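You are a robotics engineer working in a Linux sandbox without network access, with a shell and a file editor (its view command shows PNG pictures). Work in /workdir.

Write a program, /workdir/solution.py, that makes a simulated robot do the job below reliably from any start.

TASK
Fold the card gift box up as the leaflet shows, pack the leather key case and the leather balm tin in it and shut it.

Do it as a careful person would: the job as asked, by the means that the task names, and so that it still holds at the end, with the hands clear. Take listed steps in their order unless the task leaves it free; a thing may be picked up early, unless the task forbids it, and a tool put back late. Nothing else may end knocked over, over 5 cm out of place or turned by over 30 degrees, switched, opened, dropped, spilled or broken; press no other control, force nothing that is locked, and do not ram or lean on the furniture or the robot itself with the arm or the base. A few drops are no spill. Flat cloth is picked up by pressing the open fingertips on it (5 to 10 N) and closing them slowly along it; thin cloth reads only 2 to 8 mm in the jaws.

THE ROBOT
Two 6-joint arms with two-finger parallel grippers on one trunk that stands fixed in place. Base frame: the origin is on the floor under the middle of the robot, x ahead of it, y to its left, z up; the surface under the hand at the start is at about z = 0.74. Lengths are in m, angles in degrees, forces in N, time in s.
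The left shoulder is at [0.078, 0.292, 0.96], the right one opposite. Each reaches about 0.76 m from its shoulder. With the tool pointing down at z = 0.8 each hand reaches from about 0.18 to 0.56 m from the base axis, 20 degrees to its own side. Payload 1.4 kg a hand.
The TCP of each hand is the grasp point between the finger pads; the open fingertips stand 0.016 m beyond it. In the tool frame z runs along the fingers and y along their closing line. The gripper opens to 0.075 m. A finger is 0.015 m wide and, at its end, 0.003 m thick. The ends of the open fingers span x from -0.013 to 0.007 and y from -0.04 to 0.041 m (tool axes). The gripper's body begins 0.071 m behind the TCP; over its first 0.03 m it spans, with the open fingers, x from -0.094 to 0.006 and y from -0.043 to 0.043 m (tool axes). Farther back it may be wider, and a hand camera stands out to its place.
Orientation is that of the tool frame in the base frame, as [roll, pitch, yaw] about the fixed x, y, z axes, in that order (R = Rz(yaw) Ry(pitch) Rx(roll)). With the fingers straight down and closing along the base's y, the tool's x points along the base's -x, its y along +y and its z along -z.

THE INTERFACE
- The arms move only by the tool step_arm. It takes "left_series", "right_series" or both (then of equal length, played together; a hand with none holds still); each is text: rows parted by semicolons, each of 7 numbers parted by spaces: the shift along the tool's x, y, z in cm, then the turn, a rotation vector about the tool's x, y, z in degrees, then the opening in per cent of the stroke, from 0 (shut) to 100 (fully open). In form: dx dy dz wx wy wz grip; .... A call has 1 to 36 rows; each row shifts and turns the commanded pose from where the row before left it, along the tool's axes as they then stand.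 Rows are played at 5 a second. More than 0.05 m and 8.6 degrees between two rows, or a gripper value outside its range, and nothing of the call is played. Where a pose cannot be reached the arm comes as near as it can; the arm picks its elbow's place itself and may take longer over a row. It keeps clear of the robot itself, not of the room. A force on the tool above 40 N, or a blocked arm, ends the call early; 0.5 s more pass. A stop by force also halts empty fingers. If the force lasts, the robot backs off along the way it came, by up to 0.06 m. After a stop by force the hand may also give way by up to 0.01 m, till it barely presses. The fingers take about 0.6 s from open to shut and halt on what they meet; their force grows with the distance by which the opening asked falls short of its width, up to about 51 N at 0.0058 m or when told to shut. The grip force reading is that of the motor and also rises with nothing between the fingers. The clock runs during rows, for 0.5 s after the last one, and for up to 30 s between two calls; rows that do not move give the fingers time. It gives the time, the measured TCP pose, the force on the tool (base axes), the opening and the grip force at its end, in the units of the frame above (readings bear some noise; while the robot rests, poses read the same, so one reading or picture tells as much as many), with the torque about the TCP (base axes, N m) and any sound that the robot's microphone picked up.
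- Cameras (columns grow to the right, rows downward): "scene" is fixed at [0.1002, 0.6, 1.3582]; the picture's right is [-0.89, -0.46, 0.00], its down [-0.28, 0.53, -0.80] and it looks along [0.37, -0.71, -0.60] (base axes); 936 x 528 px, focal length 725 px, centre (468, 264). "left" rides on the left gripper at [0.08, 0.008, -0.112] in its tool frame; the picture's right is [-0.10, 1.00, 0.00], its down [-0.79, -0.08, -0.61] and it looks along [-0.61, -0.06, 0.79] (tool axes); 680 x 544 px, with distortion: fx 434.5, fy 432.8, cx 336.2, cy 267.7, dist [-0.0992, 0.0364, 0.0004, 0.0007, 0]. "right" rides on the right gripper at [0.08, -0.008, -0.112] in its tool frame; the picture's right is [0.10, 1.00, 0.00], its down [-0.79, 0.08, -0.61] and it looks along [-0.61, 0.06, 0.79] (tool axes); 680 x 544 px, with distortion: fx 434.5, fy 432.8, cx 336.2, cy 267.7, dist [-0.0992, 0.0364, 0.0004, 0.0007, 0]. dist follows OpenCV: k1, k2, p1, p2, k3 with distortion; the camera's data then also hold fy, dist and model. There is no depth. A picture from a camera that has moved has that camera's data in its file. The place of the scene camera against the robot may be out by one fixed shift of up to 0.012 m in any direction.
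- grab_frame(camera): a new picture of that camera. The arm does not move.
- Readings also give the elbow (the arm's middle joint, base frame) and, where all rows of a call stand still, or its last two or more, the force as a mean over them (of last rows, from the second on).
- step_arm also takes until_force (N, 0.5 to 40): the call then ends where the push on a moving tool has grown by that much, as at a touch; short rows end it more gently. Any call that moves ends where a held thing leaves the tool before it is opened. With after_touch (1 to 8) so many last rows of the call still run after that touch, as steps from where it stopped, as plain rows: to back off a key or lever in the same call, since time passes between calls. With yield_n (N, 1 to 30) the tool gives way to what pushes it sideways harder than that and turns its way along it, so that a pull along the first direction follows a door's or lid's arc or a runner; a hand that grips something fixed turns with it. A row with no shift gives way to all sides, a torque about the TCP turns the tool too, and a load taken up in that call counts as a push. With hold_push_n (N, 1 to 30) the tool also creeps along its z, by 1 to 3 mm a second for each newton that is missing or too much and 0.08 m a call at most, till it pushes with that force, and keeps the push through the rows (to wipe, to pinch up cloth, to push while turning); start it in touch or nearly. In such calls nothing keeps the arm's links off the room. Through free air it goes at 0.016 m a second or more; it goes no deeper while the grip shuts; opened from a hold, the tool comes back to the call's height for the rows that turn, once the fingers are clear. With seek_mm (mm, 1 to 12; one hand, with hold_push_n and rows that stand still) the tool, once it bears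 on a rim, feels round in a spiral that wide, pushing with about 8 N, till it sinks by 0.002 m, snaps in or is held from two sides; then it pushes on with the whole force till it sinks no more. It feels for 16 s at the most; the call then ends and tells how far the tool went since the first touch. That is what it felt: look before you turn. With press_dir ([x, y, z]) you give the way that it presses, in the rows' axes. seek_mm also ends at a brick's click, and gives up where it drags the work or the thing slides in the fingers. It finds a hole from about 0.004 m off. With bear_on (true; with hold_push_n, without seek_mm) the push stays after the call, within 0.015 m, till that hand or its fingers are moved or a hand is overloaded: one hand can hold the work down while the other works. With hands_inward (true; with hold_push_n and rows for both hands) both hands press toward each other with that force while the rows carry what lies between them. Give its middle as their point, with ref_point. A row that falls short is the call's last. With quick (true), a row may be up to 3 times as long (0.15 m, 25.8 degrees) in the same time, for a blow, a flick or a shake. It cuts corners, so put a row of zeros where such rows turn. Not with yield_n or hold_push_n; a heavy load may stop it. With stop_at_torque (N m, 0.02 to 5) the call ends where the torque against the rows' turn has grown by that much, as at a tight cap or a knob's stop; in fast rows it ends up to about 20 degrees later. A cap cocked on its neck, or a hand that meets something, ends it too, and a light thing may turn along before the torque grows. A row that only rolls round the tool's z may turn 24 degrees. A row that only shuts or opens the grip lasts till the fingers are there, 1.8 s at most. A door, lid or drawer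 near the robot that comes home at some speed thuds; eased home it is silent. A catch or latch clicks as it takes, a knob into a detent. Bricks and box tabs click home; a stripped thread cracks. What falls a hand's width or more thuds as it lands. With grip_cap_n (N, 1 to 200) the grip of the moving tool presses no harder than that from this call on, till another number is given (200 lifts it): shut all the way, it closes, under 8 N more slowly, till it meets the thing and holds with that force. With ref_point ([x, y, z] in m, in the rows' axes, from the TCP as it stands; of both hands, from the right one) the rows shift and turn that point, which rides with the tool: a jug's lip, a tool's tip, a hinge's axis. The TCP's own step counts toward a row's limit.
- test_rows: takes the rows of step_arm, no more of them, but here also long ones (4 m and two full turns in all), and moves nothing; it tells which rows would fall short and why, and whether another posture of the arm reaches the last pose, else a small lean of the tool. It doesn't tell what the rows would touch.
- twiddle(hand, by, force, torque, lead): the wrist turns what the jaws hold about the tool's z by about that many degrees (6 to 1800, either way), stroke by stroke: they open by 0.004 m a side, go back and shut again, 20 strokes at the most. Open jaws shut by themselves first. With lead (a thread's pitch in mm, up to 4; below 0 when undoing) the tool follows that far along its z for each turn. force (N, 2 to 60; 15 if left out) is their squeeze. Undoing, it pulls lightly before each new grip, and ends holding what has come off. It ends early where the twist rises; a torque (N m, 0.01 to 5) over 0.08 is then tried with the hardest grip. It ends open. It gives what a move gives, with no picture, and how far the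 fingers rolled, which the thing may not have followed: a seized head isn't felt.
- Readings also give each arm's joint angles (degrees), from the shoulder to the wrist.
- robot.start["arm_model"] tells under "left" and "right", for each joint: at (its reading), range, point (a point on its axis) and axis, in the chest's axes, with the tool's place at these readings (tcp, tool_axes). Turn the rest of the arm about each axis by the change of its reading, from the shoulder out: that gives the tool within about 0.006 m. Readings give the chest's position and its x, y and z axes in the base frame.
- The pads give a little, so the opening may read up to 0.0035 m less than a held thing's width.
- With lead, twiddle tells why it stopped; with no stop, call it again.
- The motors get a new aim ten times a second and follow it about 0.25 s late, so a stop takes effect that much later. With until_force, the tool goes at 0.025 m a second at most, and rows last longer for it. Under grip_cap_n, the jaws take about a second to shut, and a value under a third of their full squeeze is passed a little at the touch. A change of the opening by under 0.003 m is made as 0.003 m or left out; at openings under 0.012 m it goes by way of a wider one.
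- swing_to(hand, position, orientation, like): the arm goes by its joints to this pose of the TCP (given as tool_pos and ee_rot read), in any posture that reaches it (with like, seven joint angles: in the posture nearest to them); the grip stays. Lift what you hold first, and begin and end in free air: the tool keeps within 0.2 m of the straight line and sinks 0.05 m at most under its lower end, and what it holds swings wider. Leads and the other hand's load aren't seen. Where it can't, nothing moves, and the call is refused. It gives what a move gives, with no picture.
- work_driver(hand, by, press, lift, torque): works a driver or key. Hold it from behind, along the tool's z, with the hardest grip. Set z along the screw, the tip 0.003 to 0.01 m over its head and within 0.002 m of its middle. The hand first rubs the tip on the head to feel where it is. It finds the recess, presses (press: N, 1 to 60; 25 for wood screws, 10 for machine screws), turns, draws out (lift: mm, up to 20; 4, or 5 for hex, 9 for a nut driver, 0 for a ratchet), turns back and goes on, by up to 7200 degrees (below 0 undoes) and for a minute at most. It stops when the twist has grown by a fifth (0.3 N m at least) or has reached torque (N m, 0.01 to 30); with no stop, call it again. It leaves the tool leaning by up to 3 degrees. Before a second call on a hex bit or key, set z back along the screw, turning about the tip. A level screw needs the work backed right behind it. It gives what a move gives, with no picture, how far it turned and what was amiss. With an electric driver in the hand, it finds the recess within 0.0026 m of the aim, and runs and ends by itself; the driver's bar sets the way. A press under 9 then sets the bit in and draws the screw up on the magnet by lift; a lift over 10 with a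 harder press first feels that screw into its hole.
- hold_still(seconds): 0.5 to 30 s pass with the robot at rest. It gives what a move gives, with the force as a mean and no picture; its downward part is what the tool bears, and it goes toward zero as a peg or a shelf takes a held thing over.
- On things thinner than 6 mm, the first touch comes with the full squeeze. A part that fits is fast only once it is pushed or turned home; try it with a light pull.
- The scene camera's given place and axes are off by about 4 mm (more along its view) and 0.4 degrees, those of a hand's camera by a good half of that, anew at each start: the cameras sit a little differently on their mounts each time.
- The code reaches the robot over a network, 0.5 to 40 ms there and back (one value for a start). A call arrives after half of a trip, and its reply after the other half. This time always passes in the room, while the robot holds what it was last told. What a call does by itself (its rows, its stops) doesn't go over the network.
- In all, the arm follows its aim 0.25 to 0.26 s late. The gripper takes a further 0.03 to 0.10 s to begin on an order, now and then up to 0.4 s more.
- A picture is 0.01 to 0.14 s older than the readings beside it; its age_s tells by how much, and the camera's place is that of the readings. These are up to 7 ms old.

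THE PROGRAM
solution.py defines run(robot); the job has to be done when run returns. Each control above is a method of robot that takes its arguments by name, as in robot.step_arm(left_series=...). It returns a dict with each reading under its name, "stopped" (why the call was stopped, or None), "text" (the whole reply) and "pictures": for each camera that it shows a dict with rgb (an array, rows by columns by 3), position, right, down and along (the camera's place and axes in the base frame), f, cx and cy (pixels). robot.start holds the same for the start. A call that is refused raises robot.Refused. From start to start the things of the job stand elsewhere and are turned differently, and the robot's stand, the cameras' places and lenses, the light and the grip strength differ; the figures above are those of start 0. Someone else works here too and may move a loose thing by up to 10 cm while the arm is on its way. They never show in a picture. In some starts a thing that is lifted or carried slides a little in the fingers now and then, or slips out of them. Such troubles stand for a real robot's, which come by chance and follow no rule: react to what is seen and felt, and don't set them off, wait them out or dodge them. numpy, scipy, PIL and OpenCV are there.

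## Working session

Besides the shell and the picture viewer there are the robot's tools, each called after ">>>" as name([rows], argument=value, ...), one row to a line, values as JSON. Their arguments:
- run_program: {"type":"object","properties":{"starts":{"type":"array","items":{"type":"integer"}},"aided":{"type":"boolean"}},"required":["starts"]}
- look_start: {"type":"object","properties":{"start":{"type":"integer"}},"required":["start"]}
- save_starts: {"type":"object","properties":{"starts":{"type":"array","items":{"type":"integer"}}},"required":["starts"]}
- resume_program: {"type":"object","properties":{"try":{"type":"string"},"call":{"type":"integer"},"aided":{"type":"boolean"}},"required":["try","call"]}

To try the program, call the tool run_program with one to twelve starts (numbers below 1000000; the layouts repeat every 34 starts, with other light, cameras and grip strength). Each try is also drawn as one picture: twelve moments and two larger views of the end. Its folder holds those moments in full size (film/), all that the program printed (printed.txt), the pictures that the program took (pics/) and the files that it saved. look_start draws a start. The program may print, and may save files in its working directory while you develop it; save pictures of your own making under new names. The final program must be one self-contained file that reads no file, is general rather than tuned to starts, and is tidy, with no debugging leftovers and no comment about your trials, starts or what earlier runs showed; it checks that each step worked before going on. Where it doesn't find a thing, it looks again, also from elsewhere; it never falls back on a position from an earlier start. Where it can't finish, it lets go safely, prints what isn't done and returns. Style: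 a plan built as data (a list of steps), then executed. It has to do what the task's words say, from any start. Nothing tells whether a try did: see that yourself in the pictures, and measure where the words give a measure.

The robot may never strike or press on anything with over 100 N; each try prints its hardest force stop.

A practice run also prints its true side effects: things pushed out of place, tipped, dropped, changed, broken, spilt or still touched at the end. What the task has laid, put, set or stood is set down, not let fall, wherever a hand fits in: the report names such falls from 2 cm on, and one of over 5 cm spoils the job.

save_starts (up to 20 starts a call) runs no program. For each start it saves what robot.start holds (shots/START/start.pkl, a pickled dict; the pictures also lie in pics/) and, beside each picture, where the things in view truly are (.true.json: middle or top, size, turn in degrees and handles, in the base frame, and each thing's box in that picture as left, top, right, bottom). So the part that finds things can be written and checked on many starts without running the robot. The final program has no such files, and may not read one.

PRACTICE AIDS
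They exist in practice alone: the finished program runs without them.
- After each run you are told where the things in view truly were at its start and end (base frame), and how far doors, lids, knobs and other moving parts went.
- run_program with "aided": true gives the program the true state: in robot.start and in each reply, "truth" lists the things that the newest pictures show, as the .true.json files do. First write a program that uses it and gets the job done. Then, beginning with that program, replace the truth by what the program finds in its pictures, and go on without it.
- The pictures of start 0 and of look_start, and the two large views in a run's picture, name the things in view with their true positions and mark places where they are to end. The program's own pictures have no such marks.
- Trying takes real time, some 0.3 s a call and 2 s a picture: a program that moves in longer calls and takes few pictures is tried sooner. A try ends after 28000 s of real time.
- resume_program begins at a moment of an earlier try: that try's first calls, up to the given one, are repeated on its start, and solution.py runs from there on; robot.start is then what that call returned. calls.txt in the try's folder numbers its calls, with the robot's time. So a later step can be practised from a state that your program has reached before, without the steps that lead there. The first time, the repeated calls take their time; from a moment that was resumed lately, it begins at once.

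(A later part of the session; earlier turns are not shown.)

View /workdir/tmp/a.png

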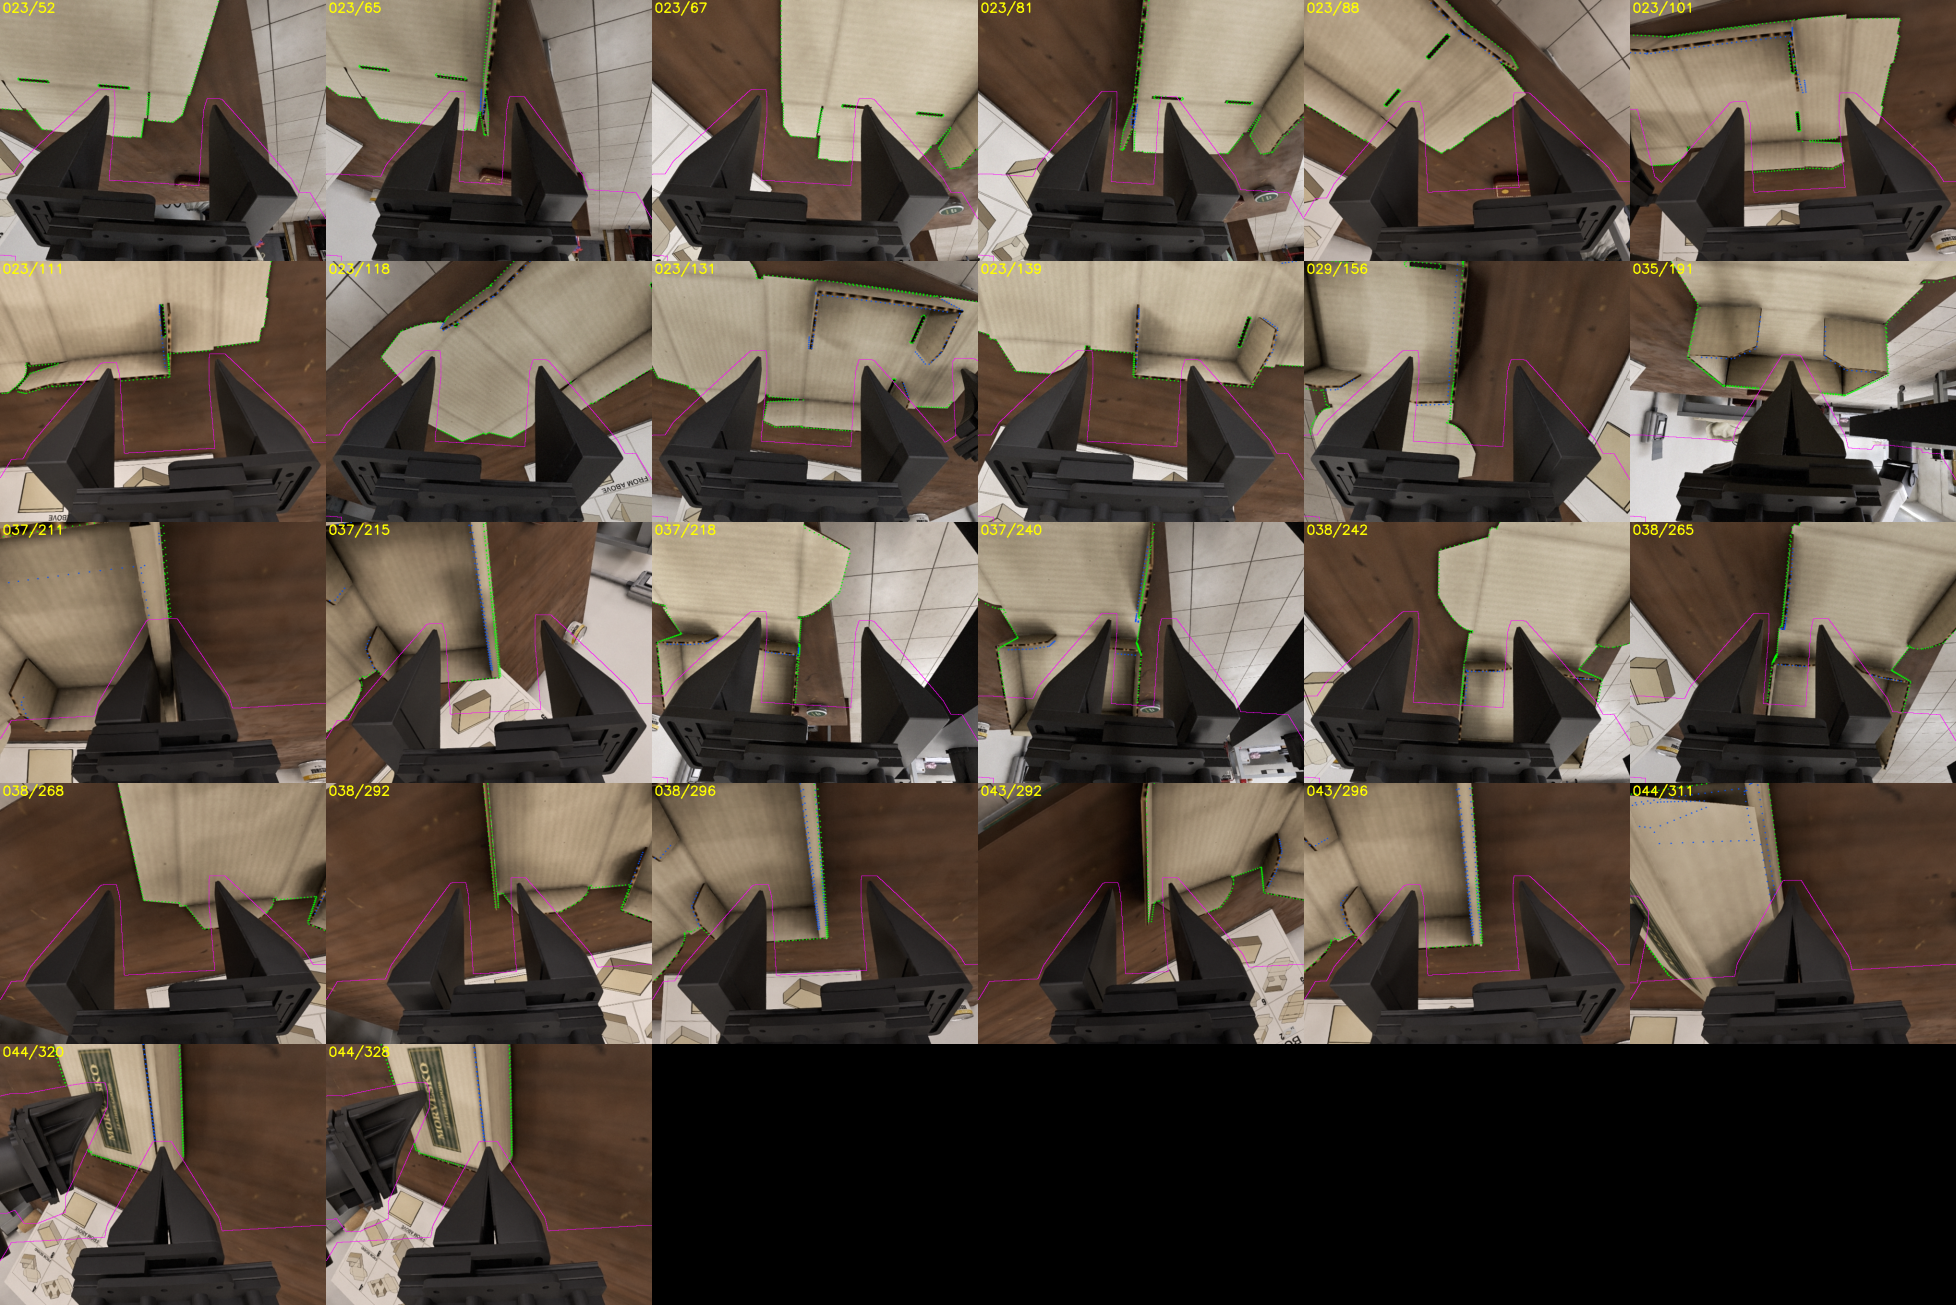

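```bash
cd /workdir; grep -hE 'released|bent|turned| ear |chose|holding|gripped|carried' runs/023_start9/log.txt | cut -c1-230; grep -hE 'released|bent|chose|gripped|unrolled' runs/037_start9/log.txt runs/038_start9/log.txt | sed 's/s+=[0-9]* fe+=[0-9]*//; s/s-=.*fe-=[0-9]*//' | cut -c1-230; grep -h TEXT runs/03[45]_start9/log.txt | head; grep -hE 'chose' runs/029_start9/log.txt runs/030_start9/log.txt
```

```text
   chose l [-82.   0.   0.] room 40
   chose l [134.   0.  -8.] room 21
   chose r [180  20   0] room 11
  59 gripped r tip[91.7  1.1 35. ] aim[94.1  1.9 29.5] F[2.1 7.6 5.8] g2.7 | 454.6 -62.0 147.0 s+=88 
  61 carried r tip[92.3  0.9 36.5] aim[99.9  1.5 35. ] F[-2.1 -3.3  1.9] g2.7 | 412.2 -25.6 149.9 s+=86 
  62 bent r tip[61.8  1.3 19.1] aim[69.6  1.4 17.5] F[2.2 3.3 9.2] g2.7 | 412.2 -25.6 149.9 s+=144 fe+=-14 be+=-14 
  64 released r tip[94.2  0.1 86.7] aim[96.   0.3 84.9] F[-0.9 -1.1 -4. ] g40.2 | 404.2 -22.4 149.9 s+=86 fe+=-9 be+=-10 
   chose r [ 0 10  0] room 14
  76 gripped r tip[-88.   -1.1  38.2] aim[-91.3   0.4  28.7] F[4.  6.4 4.5] g2.3 | 399.6 -20.8 150.7 s+=85 fe+=-9 be+=-10 s-=87 
  78 bent r tip[-54.2  -0.5  22.9] aim[-57.3   0.6  19.1] F[ 1.9  1.3 11. ] g3.5 | 400.6 -20.8 150.9 s+=85 fe+=-9 be+=-10 s-=142 fe-=-9 be-=-9 
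  80 released r tip[-89.7   0.9  86.6] aim[-88.4   1.4  84.9] F[-1.1 -2.3 -0.9] g40.2 | 407.0 -23.0 150.2 s+=85 fe+=-9 be+=-10 s-=86 fe-=-11 be-=-11 
   chose l [1 0 0 0] room 74
  84 carried l tip[89.5 -2.5 29.1] aim[85.7 -2.5 31.9] F[-1.3  2.  -0.7] g2.0 | 396.0 47.8 174.9 s+=85 fe+=-9 be+=-10 s-=86 fe-=-11 be-=-11 
   chose l [180   0] room 24
   chose l [0 0] room 59
   chose r [ 380. -131.  743. -182.    0.] room 83 apart 14
  91 holding r tip[  0.2 182.1   0.1] aim[  0.3 180.1   1.5] F[-3.3 -2.8 16.4] g0.0 | 396.0 47.9 175.0 s+=85 fe+=-9 be+=-10 s-=86 fe-=-11 be-=-11 
  96 ear l tip[  96.3 -103.6   28.1] aim[  95.6 -103.    29.8] F[0.8 0.4 1.7] g2.0 | 396.0 47.9 175.0 s+=84 fe+=-10 be+=-10 s-=86 fe-=-11 be-=-11 
  97 turned l tip[ 70.7 -28.8  31.5] aim[ 70.6 -28.2  32.1] F[-0.7  0.9 -1.2] g2.0 | 396.0 47.9 175.0 s+=85 fe+=151 be+=-10 s-=86 fe-=-11 be-=-11 
  99 released l tip[ 56.9 -62.9 104.1] aim[ 55.7 -63.2 103.7] F[-4.4  1.4 -2.2] g30.0 | 396.0 47.9 175.0 s+=85 fe+=89 be+=-10 s-=86 fe-=-11 be-=-11 
  106 ear l tip[ -95.2 -103.2   28.9] aim[ -96.2 -103.    29.8] F[ 0.7 -0.7  0.8] g2.0 | 396.0 48.0 174.8 s+=85 fe+=89 be+=-10 s-=86 fe-=-11 be-=-11 
  107 turned l tip[-66.3 -32.9  31.6] aim[-70.7 -28.4  31.8] F[ 2.7 -2.5  0.4] g2.3 | 395.5 47.6 175.1 s+=85 fe+=89 be+=-10 s-=86 fe-=146 be-=-11 
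  109 released l tip[-54.  -64.7 104. ] aim[-55.1 -63.5 103.2] F[ 2.3 -0.9 -1.8] g30.0 | 395.2 47.6 175.1 s+=85 fe+=89 be+=-10 s-=86 fe-=86 be-=-11 
   chose l [1 0 0 0] room 75
  114 carried l tip[90.7 -2.8 29.6] aim[88.6  0.3 31.9] F[ 1.9 -7.5  1.2] g2.0 | 399.0 -49.4 190.3 s+=84 fe+=89 be+=-10 s-=86 fe-=86 be-=-11 
   chose r [180   0] room 44
   chose r [0 0] room 40
   chose l [372.  98. 743.  87.  24.] room 63 apart 13
  121 holding l tip[   2.5 -153.     0.9] aim[  -0.  -150.     3.5] F[-0.6  4.9 14.7] g0.0 | 399.0 -49.4 190.3 s+=84 fe+=89 be+=-10 s-=86 fe-=86 be-=-11 
  126 ear r tip[ 96.  103.   29.3] aim[ 96.  103.   29.7] F[-0.3 -0.7  1.8] g2.0 | 399.0 -49.4 190.3 s+=84 fe+=89 be+=-9 s-=86 fe-=86 be-=-11 
  127 turned r tip[69.2 24.2 32.5] aim[70.7 28.2 32.2] F[-3.  -2.7 -1.1] g2.0 | 399.0 -49.4 190.3 fr=-2 in=1 s+=84 fe+=89 be+=152 s-=86 fe-=86 be-=-11 tilt1
  129 released r tip[ 55.8  61.4 104.9] aim[ 56.3  63.2 103.9] F[ 0.7  0.9 -2.5] g30.0 | 399.0 -49.4 190.3 fr=-1 s+=84 fe+=89 be+=89 s-=86 fe-=86 be-=-11 
  134 ear r tip[-96.1 102.1  29.3] aim[-96.7 102.7  29.8] F[-1.5 -0.4  0.9] g2.3 | 399.0 -49.4 190.3 fr=-1 s+=84 fe+=89 be+=89 s-=85 fe-=86 be-=-12 
  135 turned r tip[-67.9  27.3  32.1] aim[-70.2  28.2  31.9] F[2.3 0.5 0. ] g2.0 | 399.0 -49.4 190.3 s+=84 fe+=89 be+=89 s-=85 fe-=86 be-=149 
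  137 released r tip[-54.6  62.4 104. ] aim[-54.5  63.2 103.3] F[ 4.2  1.  -1.2] g30.0 | 399.0 -49.4 190.3 s+=84 fe+=89 be+=89 s-=85 fe-=86 be-=87 
   chose r [0 0 0] room 23
   chose l [180  12   0] room 24
   chose r [180  20   0] room 21
  233 unrolled r tip[116.  196.2   4.2] aim[112.4 194.3   3.6] F[ 0.1 -0.2 15.5] g56.9/0 | 440.3 127.3 164.7 fr=89 to=88 in=91 ba=41  be+=88 w+=12  be-=86 tilt41
  234 gripped r tip[ 91.  195.8  36.7] aim[ 88.4 197.5  23.7] F[ 1.9  4.1 13.9] g2.7/45 | 446.2 128.5 164.5 fr=89 to=88 in=91 ba=40  be+=88 w+=80  be-=86 tilt40
  237 bent r tip[ 56.7 199.8   8.8] aim[ 52.2 197.4  10.3] F[4.9 1.7 6.3] g6.6/3 | 445.3 128.4 164.3 fr=89 to=88 in=91 ba=40  be+=88 w+=154  be-=86 tilt40
  239 released r tip[ 73.9 191.5  85.4] aim[ 75.4 192.6  85.2] F[ 0.4 -0.4 -2. ] g40.2/0 | 438.8 125.5 164.2 fr=89 to=88 in=91 ba=39 li=-1  be+=88 w+=91  be-=86 tilt39
   chose r [ 0 10  0] room 22
  258 unrolled r tip[-109.8  195.1    0. ] aim[-109.5  195.4    1.3] F[ 4.8  3.7 17.1] g56.9/0 | 440.0 125.4 164.3 fr=89 to=88 in=91 ba=39  be+=87 w+=91  be-=86 w-=16 tilt39
  259 gripped r tip[-94.7 193.5  30.6] aim[-84.5 196.2  21.4] F[-7.8 -4.7  4.5] g6.2/21 | 436.6 126.8 164.4 fr=89 to=88 in=91 ba=39  be+=87 w+=90  be-=85 w-=67 tilt39
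  262 bent r tip[-45.6 194.3   5.8] aim[-46.5 197.6   7.3] F[-0.7  0.4  7.9] g8.2/1 | 442.0 127.0 164.5 fr=89 to=88 in=91 ba=38  be+=87 w+=90  be-=85 w-=163 tilt39
  264 released r tip[-69.2 196.1  84.9] aim[-70.4 200.2  83.7] F[-0.3  1.4 -2.4] g40.2/0 | 447.9 127.9 163.7 fr=89 to=88 in=91 ba=38  be+=87 w+=90  be-=85 w-=95 tilt38
   chose l [ 0 10  0] room 27
  285 unrolled l tip[  1.5 270.8   0.2] aim[ -0.  272.    2.9] F[ 8.2 -5.6 15.4] g56.9/0 | 447.7 131.1 163.9 fr=89 to=88 in=91 ba=39 fl=15  be+=87 w+=90  be-=85 w-=95 tilt39
  286 gripped l tip[  2.2 242.8  34.4] aim[ -0.1 247.   23. ] F[ 3.5 -1.6  5.2] g2.0/51 | 445.3 135.5 164.7 fr=89 to=88 in=91 ba=39 fl=88  be+=87 w+=90  be-=85 w-=95 tilt39
  289 bent l tip[  3.7 211.8   8.7] aim[  0.8 212.9  14.7] F[-0.8  0.4  5.2] g5.9/3 | 450.9 131.3 163.3 fr=89 to=88 in=91 ba=39 fl=153  be+=87 w+=90  be-=85 w-=95 tilt39
  291 released l tip[  0.7 244.6  86.1] aim[  1.9 245.6  85.4] F[10.6 -7.2 -1.2] g40.2/0 | 449.2 132.0 164.1 fr=89 to=88 in=91 ba=39 fl=88  be+=87 w+=90  be-=85 w-=95 tilt39
   chose l [180  12   0] room 42
   TEXT 193 heard: click, click
   TEXT 187 heard: click, click
   chose r [180 -12   0] room 14 apart 31
   chose l [180   0  50] room 18
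   chose l [180  10   0] room 67 apart 30
   chose l [180 -10   0] room 47 apart 11
```

```bash
cd /workdir; (cat runs/029_start9/log.txt | head -14; cat runs/030_start9/log.txt; cat runs/035_start9/log.txt) | sed 's/ r tip.*|/ |/; s/be+=[0-9]*//; s/be-=[0-9]*//' | cut -c1-200
```

```text
   chose r [180 -12   0] room 14 apart 31
  143 carried | 400.6 -32.6 180.3 s+=84 fe+=89  s-=84 fe-=86  
   chose l [180   0  50] room 18
  146 lifted l tip[ -46.8 -186.9    8.6] aim[ -46.2 -187.     8.5] F[-2.2 -0.4 -1. ] g0.0 | 408.8 -29.0 180.0 s+=84 fe+=89  s-=70 fe-=86  tilt15
  148 under l tip[ -44.7 -163.    -1.7] aim[ -46.2 -162.     0.5] F[-1.8 -0.3 -0.4] g0.0 | 408.8 -29.0 180.0 s+=84 fe+=89  s-=70 fe-=86  tilt15
  149 down l tip[ -50.2 -166.    -2. ] aim[ -51.7 -164.7    0.5] F[-0.7 -1.2 -0.4] g0.0 | 402.4 -31.4 179.7 fr=7 to=4 in=4 s+=84 fe+=88  s-=84 fe-=86  
  150 raise l tip[ -50.5 -160.5   34.7] aim[ -51.5 -162.    34.1] F[-2.7 -1.4 -2.6] g16.4 | 402.6 -31.6 179.7 fr=23 to=10 in=8 s+=84 fe+=88  s-=85 fe-=86  tilt1
  151 raise l tip[ -51.4 -142.7   58.9] aim[ -51.6 -143.3   59.1] F[-1.  -2.4 -2. ] g43.7 | 402.6 -31.6 179.7 fr=49 to=8 in=7 s+=84 fe+=88  s-=85 fe-=86  tilt1
  152 raise l tip[ -50.7 -106.7   76.3] aim[ -52.  -107.5   76.7] F[ 7.2 -4.  -1.4] g43.7 | 402.4 -31.6 179.7 fr=74 to=7 in=6 s+=84 fe+=88  s-=84 fe-=87  
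  154 released l tip[ -50.4 -165.    34.6] aim[ -51.7 -163.9   36. ] F[1.  0.3 2. ] g43.7 | 402.4 -31.6 179.7 fr=39 to=1 in=1 s+=84 fe+=88  s-=84 fe-=86  
  156 look r 0.51 401.2 -32.2 180.0  | true 402.4 -31.6 179.7 fr=39
SAVED front raised 156 t=366
  158 holding | 402.4 -31.6 179.7 fr=39 to=1 in=1 s+=84 fe+=88  s-=87 fe-=86  
   chose l [180  10   0] room 67 apart 30
  158 holding | 402.4 -31.6 179.7 fr=39 to=1 in=1 s+=84 fe+=88  s-=87 fe-=86  
   chose l [180 -10   0] room 47 apart 11
  160 pushed l tip[  0.7 -83.4  80.8] aim[  0.  -84.9  79.9] F[ 2.4 -3.8  2.6] g45.2 | 402.4 -31.6 179.7 fr=90 to=5 in=4 s+=84 fe+=90  s-=86 fe-=90  
  161 roll90 l tip[  0.4 -53.   47.9] aim[ -0.  -50.   49.3] F[ 2.7 -1.5  5.9] g40.2 | 402.4 -31.6 179.7 fr=90 to=71 in=12 s+=86 fe+=97  s-=87 fe-=95  
  162 roll120 l tip[  0.7 -53.9  34. ] aim[  0.  -48.4  33.6] F[ 2.  -3.8  5. ] g40.2 | 402.4 -31.6 179.7 fr=91 to=97 in=17 s+=90 fe+=93  s-=90 fe-=94  
  163 roll135 l tip[  1.2 -51.3  26.6] aim[  0.  -49.1  24. ] F[ 8.6 -6.   6.4] g39.8 | 402.4 -31.6 179.7 fr=91 to=98 in=28 s+=90 fe+=92  s-=90 fe-=92  
  164 roll150 l tip[  1.  -52.2  23.2] aim[  0.  -51.8  14.2] F[ 3.4 -3.9  5.5] g33.1 | 402.4 -31.6 179.7 fr=90 to=98 in=40 s+=90 fe+=92  s-=90 fe-=92  
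SAVED rolled 164 t=388
  165 low l tip[  0.1 -50.5  19.3] aim[ -0.  -50.5   5.4] F[-0.9  0.1  5.6] g36.3 | 402.4 -31.6 179.7 fr=90 to=98 in=41 s+=90 fe+=91  s-=90 fe-=91  
  166 squeeze30 l tip[  0.3 -54.5  18.5] aim[ -0.  -53.5   5.4] F[-9.2  6.6  2.9] g28.9 | 402.4 -31.6 179.7 fr=90 to=98 in=51 s+=90 fe+=90  s-=90 fe-=90  
  167 squeeze24 l tip[  1.2 -57.1  17.9] aim[  0.2 -56.5   5.4] F[-3.6  3.6  4.4] g23.4 | 402.6 -31.6 179.7 fr=90 to=98 in=59 s+=90 fe+=90  s-=90 fe-=90  
  168 squeeze18 l tip[  1.8 -59.   18. ] aim[  0.2 -59.5   5.4] F[-0.9  0.5  4.3] g20.3 | 402.6 -31.6 179.7 fr=89 to=93 in=69 s+=89 fe+=90  s-=89 fe-=90  
  169 squeeze12 l tip[  1.9 -60.9  18.8] aim[  0.2 -62.5   5.4] F[-3.7  1.5  4.8] g14.8 | 402.6 -31.6 179.7 fr=90 to=75 in=95 s+=89 fe+=90  s-=89 fe-=90  
  170 squeeze6 l tip[  2.  -63.   18.9] aim[  0.2 -64.    5.4] F[-2.4  0.8  5.4] g8.6 | 402.6 -31.6 179.7 fr=90 to=69 in=111 s+=88 fe+=90  s-=88 fe-=90  
  171 squeeze0 l tip[  2.  -63.   18.9] aim[  0.2 -64.    5.4] F[-1.9  1.   4.6] g8.6 | 402.6 -31.6 179.7 fr=90 to=69 in=111 s+=88 fe+=90  s-=88 fe-=90  
SAVED squeezed 172 t=401
  173 free l tip[ -0.4 -63.5  97.6] aim[  0.2 -64.   95.4] F[-1.3  0.4 -1.1] g39.8 | 402.6 -31.6 179.7 fr=52 to=54 in=62 s+=86 fe+=88  s-=87 fe-=86  
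  174 look l 0.23 396.4 -29.8 180.2 fr=103 to=90 in=90 | true 402.6 -31.6 179.7 fr=52 to=54 in=62
SAVED front 174 t=404
  173 cap l tip[  1.8 -64.2  18.9] aim[  0.2 -64.   12.4] F[-0.5 -0.1  3.7] g8.6/29 | 402.6 -31.6 179.7 fr=90 to=70 in=110 s+=88 fe+=90  s-=88 fe-=90  
  174 drag14 l tip[  1.7 -64.7  15.1] aim[  0.2 -64.    2.4] F[-0.5  0.7 18.8] g8.6/29 | 402.6 -31.6 179.7 fr=90 to=70 in=110 s+=88 fe+=90  s-=88 fe-=90  
  175 drag20 l tip[  1.9 -64.9  13.7] aim[  0.2 -64.    2.4] F[ 1.3  0.1 23.2] g8.6/29 | 402.6 -31.6 179.7 fr=90 to=71 in=109 s+=88 fe+=90  s-=88 fe-=90  
  176 drag25 l tip[  3.5 -65.9  11.5] aim[  0.2 -64.    2.4] F[ 1.2 -0.4 28. ] g9.0/29 | 402.6 -31.6 179.7 fr=90 to=73 in=108 s+=88 fe+=90  s-=88 fe-=90  
  177 drag30 l tip[  5.2 -67.1   6.2] aim[  0.2 -64.    2.4] F[-0.4  0.8 30.4] g9.0/30 | 402.6 -31.6 179.7 fr=90 to=78 in=102 s+=89 fe+=90  s-=89 fe-=90  
  178 squeezed l tip[  1.6 -64.3  17.1] aim[  0.2 -64.    2.4] F[ 1.5 -0.6  6. ] g9.0/30 | 402.6 -31.6 179.7 fr=90 to=79 in=101 s+=89 fe+=90  s-=89 fe-=90  
  179 gap30 l tip[  0.2 -63.3   8. ] aim[  0.2 -64.    2.4] F[ 1.4 -0.9  2.8] g29.6/0 | 402.6 -31.6 179.7 fr=90 to=79 in=100 s+=89 fe+=90  s-=89 fe-=90  
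  180 up l tip[  0.4 -65.1  73. ] aim[  0.2 -64.   72.4] F[ 3.3 -2.1 -1. ] g74.9/0 | 402.6 -31.6 179.7 fr=90 to=79 in=100 s+=89 fe+=90  s-=89 fe-=90  
   TEXT 187 heard: click, click
  187 press12 l tip[  2.4 -64.   51.6] aim[  0.2 -62.   55.5] F[ 0.9 -0.4 11.7] g0.0/34 | 402.8 -31.6 179.8 fr=90 to=81 in=98 s+=89 fe+=90  s-=89 fe-=90  
  188 press28 l tip[  4.6 -65.   46.1] aim[  0.2 -62.   55.5] F[-0.7  1.2 25.1] g0.0/34 | 402.8 -31.6 179.8 fr=90 to=89 in=90 s+=89 fe+=90  s-=89 fe-=90  
  189 free l tip[  0.7 -62.2  98.5] aim[  0.2 -61.8  95.5] F[ 0.9 -0.4 -2.1] g0.0/33 | 402.8 -31.4 179.8 fr=89 to=90 in=89 s+=89 fe+=90  s-=89 fe-=90  
  190 free l tip[  0.7 -61.9  98.2] aim[  0.2 -61.8  95.5] F[ 0.6 -0.4 -1.8] g0.0/34 | 402.8 -31.4 179.8 fr=89 to=90 in=89 s+=89 fe+=90  s-=89 fe-=90  
  191 look r 0.38 400.5 -28.7 180.9 fr=81 to=81 in=89 | true 402.8 -31.4 179.8 fr=89 to=90 in=89
SAVED front 191 t=427
```

```bash
cd /workdir; ls -la . src dev; wc -l src/*.py dev/*.py
```

```text
.:
total 104
drwxr-xr-x 10 agent agent  4096 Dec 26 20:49 .
drwxr-xr-x 22 root  root   4096 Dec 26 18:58 ..
drwxr-xr-x  2 agent agent  4096 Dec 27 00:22 __pycache__
drwxr-xr-x  2 agent agent  4096 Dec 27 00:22 dev
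drwxr-xr-x  2 agent agent  4096 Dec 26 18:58 pics
drwxr-xr-x 58 agent agent  4096 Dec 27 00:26 runs
drwxr-xr-x 36 agent agent  4096 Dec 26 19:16 shots
-rw-r--r--  1 agent agent 65371 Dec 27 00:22 solution.py
drwxr-xr-x  2 agent agent  4096 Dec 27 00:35 src
drwxr-xr-x  3 agent agent  4096 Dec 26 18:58 start0
drwxr-xr-x  4 agent agent  4096 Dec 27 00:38 tmp

dev:
total 180
drwxr-xr-x  2 agent agent  4096 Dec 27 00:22 .
drwxr-xr-x 10 agent agent  4096 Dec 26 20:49 ..
-rw-r--r--  1 agent agent  1816 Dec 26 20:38 box0.py
-rw-r--r--  1 agent agent  4712 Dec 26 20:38 col.py
-rw-r--r--  1 agent agent  1555 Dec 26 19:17 e1.py
-rw-r--r--  1 agent agent  2355 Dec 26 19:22 e2.py
-rw-r--r--  1 agent agent   751 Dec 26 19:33 e3.py
-rw-r--r--  1 agent agent  1380 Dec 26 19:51 e4.py
-rw-r--r--  1 agent agent  1460 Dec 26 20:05 e5.py
-rw-r--r--  1 agent agent  2238 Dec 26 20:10 e6.py
-rw-r--r--  1 agent agent  1037 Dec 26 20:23 e7.py
-rw-r--r--  1 agent agent  2358 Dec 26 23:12 fake.py
-rw-r--r--  1 agent agent 19411 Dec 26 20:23 k.py
-rw-r--r--  1 agent agent  1742 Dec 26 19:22 kin.py
-rwxr-xr-x  1 agent agent   118 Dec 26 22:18 last.sh
-rw-r--r--  1 agent agent  1144 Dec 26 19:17 lib0.py
-rw-r--r--  1 agent agent  1042 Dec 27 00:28 load.py
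-rwxr-xr-x  1 agent agent   111 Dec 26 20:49 mk.sh
-rw-r--r--  1 agent agent 10402 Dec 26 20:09 rt0.py
-rw-r--r--  1 agent agent   789 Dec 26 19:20 util.py
-rw-r--r--  1 agent agent  4670 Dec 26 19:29 vis0.py
-rw-r--r--  1 agent agent  1448 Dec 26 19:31 vis1.py
-rw-r--r--  1 agent agent  1419 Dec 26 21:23 x1.py
-rw-r--r--  1 agent agent  2356 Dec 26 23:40 x10.py
-rw-r--r--  1 agent agent  2299 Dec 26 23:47 x11.py
-rw-r--r--  1 agent agent  1453 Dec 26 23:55 x12.py
-rw-r--r--  1 agent agent  2055 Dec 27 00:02 x13.py
-rw-r--r--  1 agent agent  1516 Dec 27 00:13 x14.py
-rw-r--r--  1 agent agent  1261 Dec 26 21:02 x2.py
-rw-r--r--  1 agent agent   475 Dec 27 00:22 x20.py
-rw-r--r--  1 agent agent  2761 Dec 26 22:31 x3.py
-rw-r--r--  1 agent agent  1694 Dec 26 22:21 x4.py
-rw-r--r--  1 agent agent  1740 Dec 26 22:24 x5.py
-rw-r--r--  1 agent agent  1669 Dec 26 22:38 x6.py
-rw-r--r--  1 agent agent  1183 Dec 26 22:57 x7.py
-rw-r--r--  1 agent agent   413 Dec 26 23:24 x8.py
-rw-r--r--  1 agent agent   489 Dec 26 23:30 x9.py

src:
total 96
drwxr-xr-x  2 agent agent  4096 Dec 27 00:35 .
drwxr-xr-x 10 agent agent  4096 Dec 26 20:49 ..
-rw-r--r--  1 agent agent  2562 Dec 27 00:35 a_geo.py
-rw-r--r--  1 agent agent 12170 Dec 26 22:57 b_arm.py
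-rw-r--r--  1 agent agent  3605 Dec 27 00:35 c_box.py
-rw-r--r--  1 agent agent 13411 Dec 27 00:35 d_see.py
-rw-r--r--  1 agent agent  9409 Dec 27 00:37 e_find.py
-rw-r--r--  1 agent agent  8440 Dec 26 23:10 f_job.py
-rw-r--r--  1 agent agent 19723 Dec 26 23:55 g_fold.py
-rw-r--r--  1 agent agent  5926 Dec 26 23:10 z_dev.py
   109 src/a_geo.py
   265 src/b_arm.py
    78 src/c_box.py
   250 src/d_see.py
   186 src/e_find.py
   175 src/f_job.py
   399 src/g_fold.py
    86 src/z_dev.py
    23 dev/box0.py
    68 dev/col.py
    31 dev/e1.py
    44 dev/e2.py
    15 dev/e3.py
    20 dev/e4.py
    28 dev/e5.py
    31 dev/e6.py
    15 dev/e7.py
    37 dev/fake.py
   322 dev/k.py
    34 dev/kin.py
    22 dev/lib0.py
    14 dev/load.py
   170 dev/rt0.py
    17 dev/util.py
    73 dev/vis0.py
    23 dev/vis1.py
    24 dev/x1.py
    31 dev/x10.py
    30 dev/x11.py
    21 dev/x12.py
    27 dev/x13.py
    20 dev/x14.py
    19 dev/x2.py
     6 dev/x20.py
    40 dev/x3.py
    26 dev/x4.py
    25 dev/x5.py
    26 dev/x6.py
    17 dev/x7.py
    10 dev/x8.py
     8 dev/x9.py
  2865 total
```

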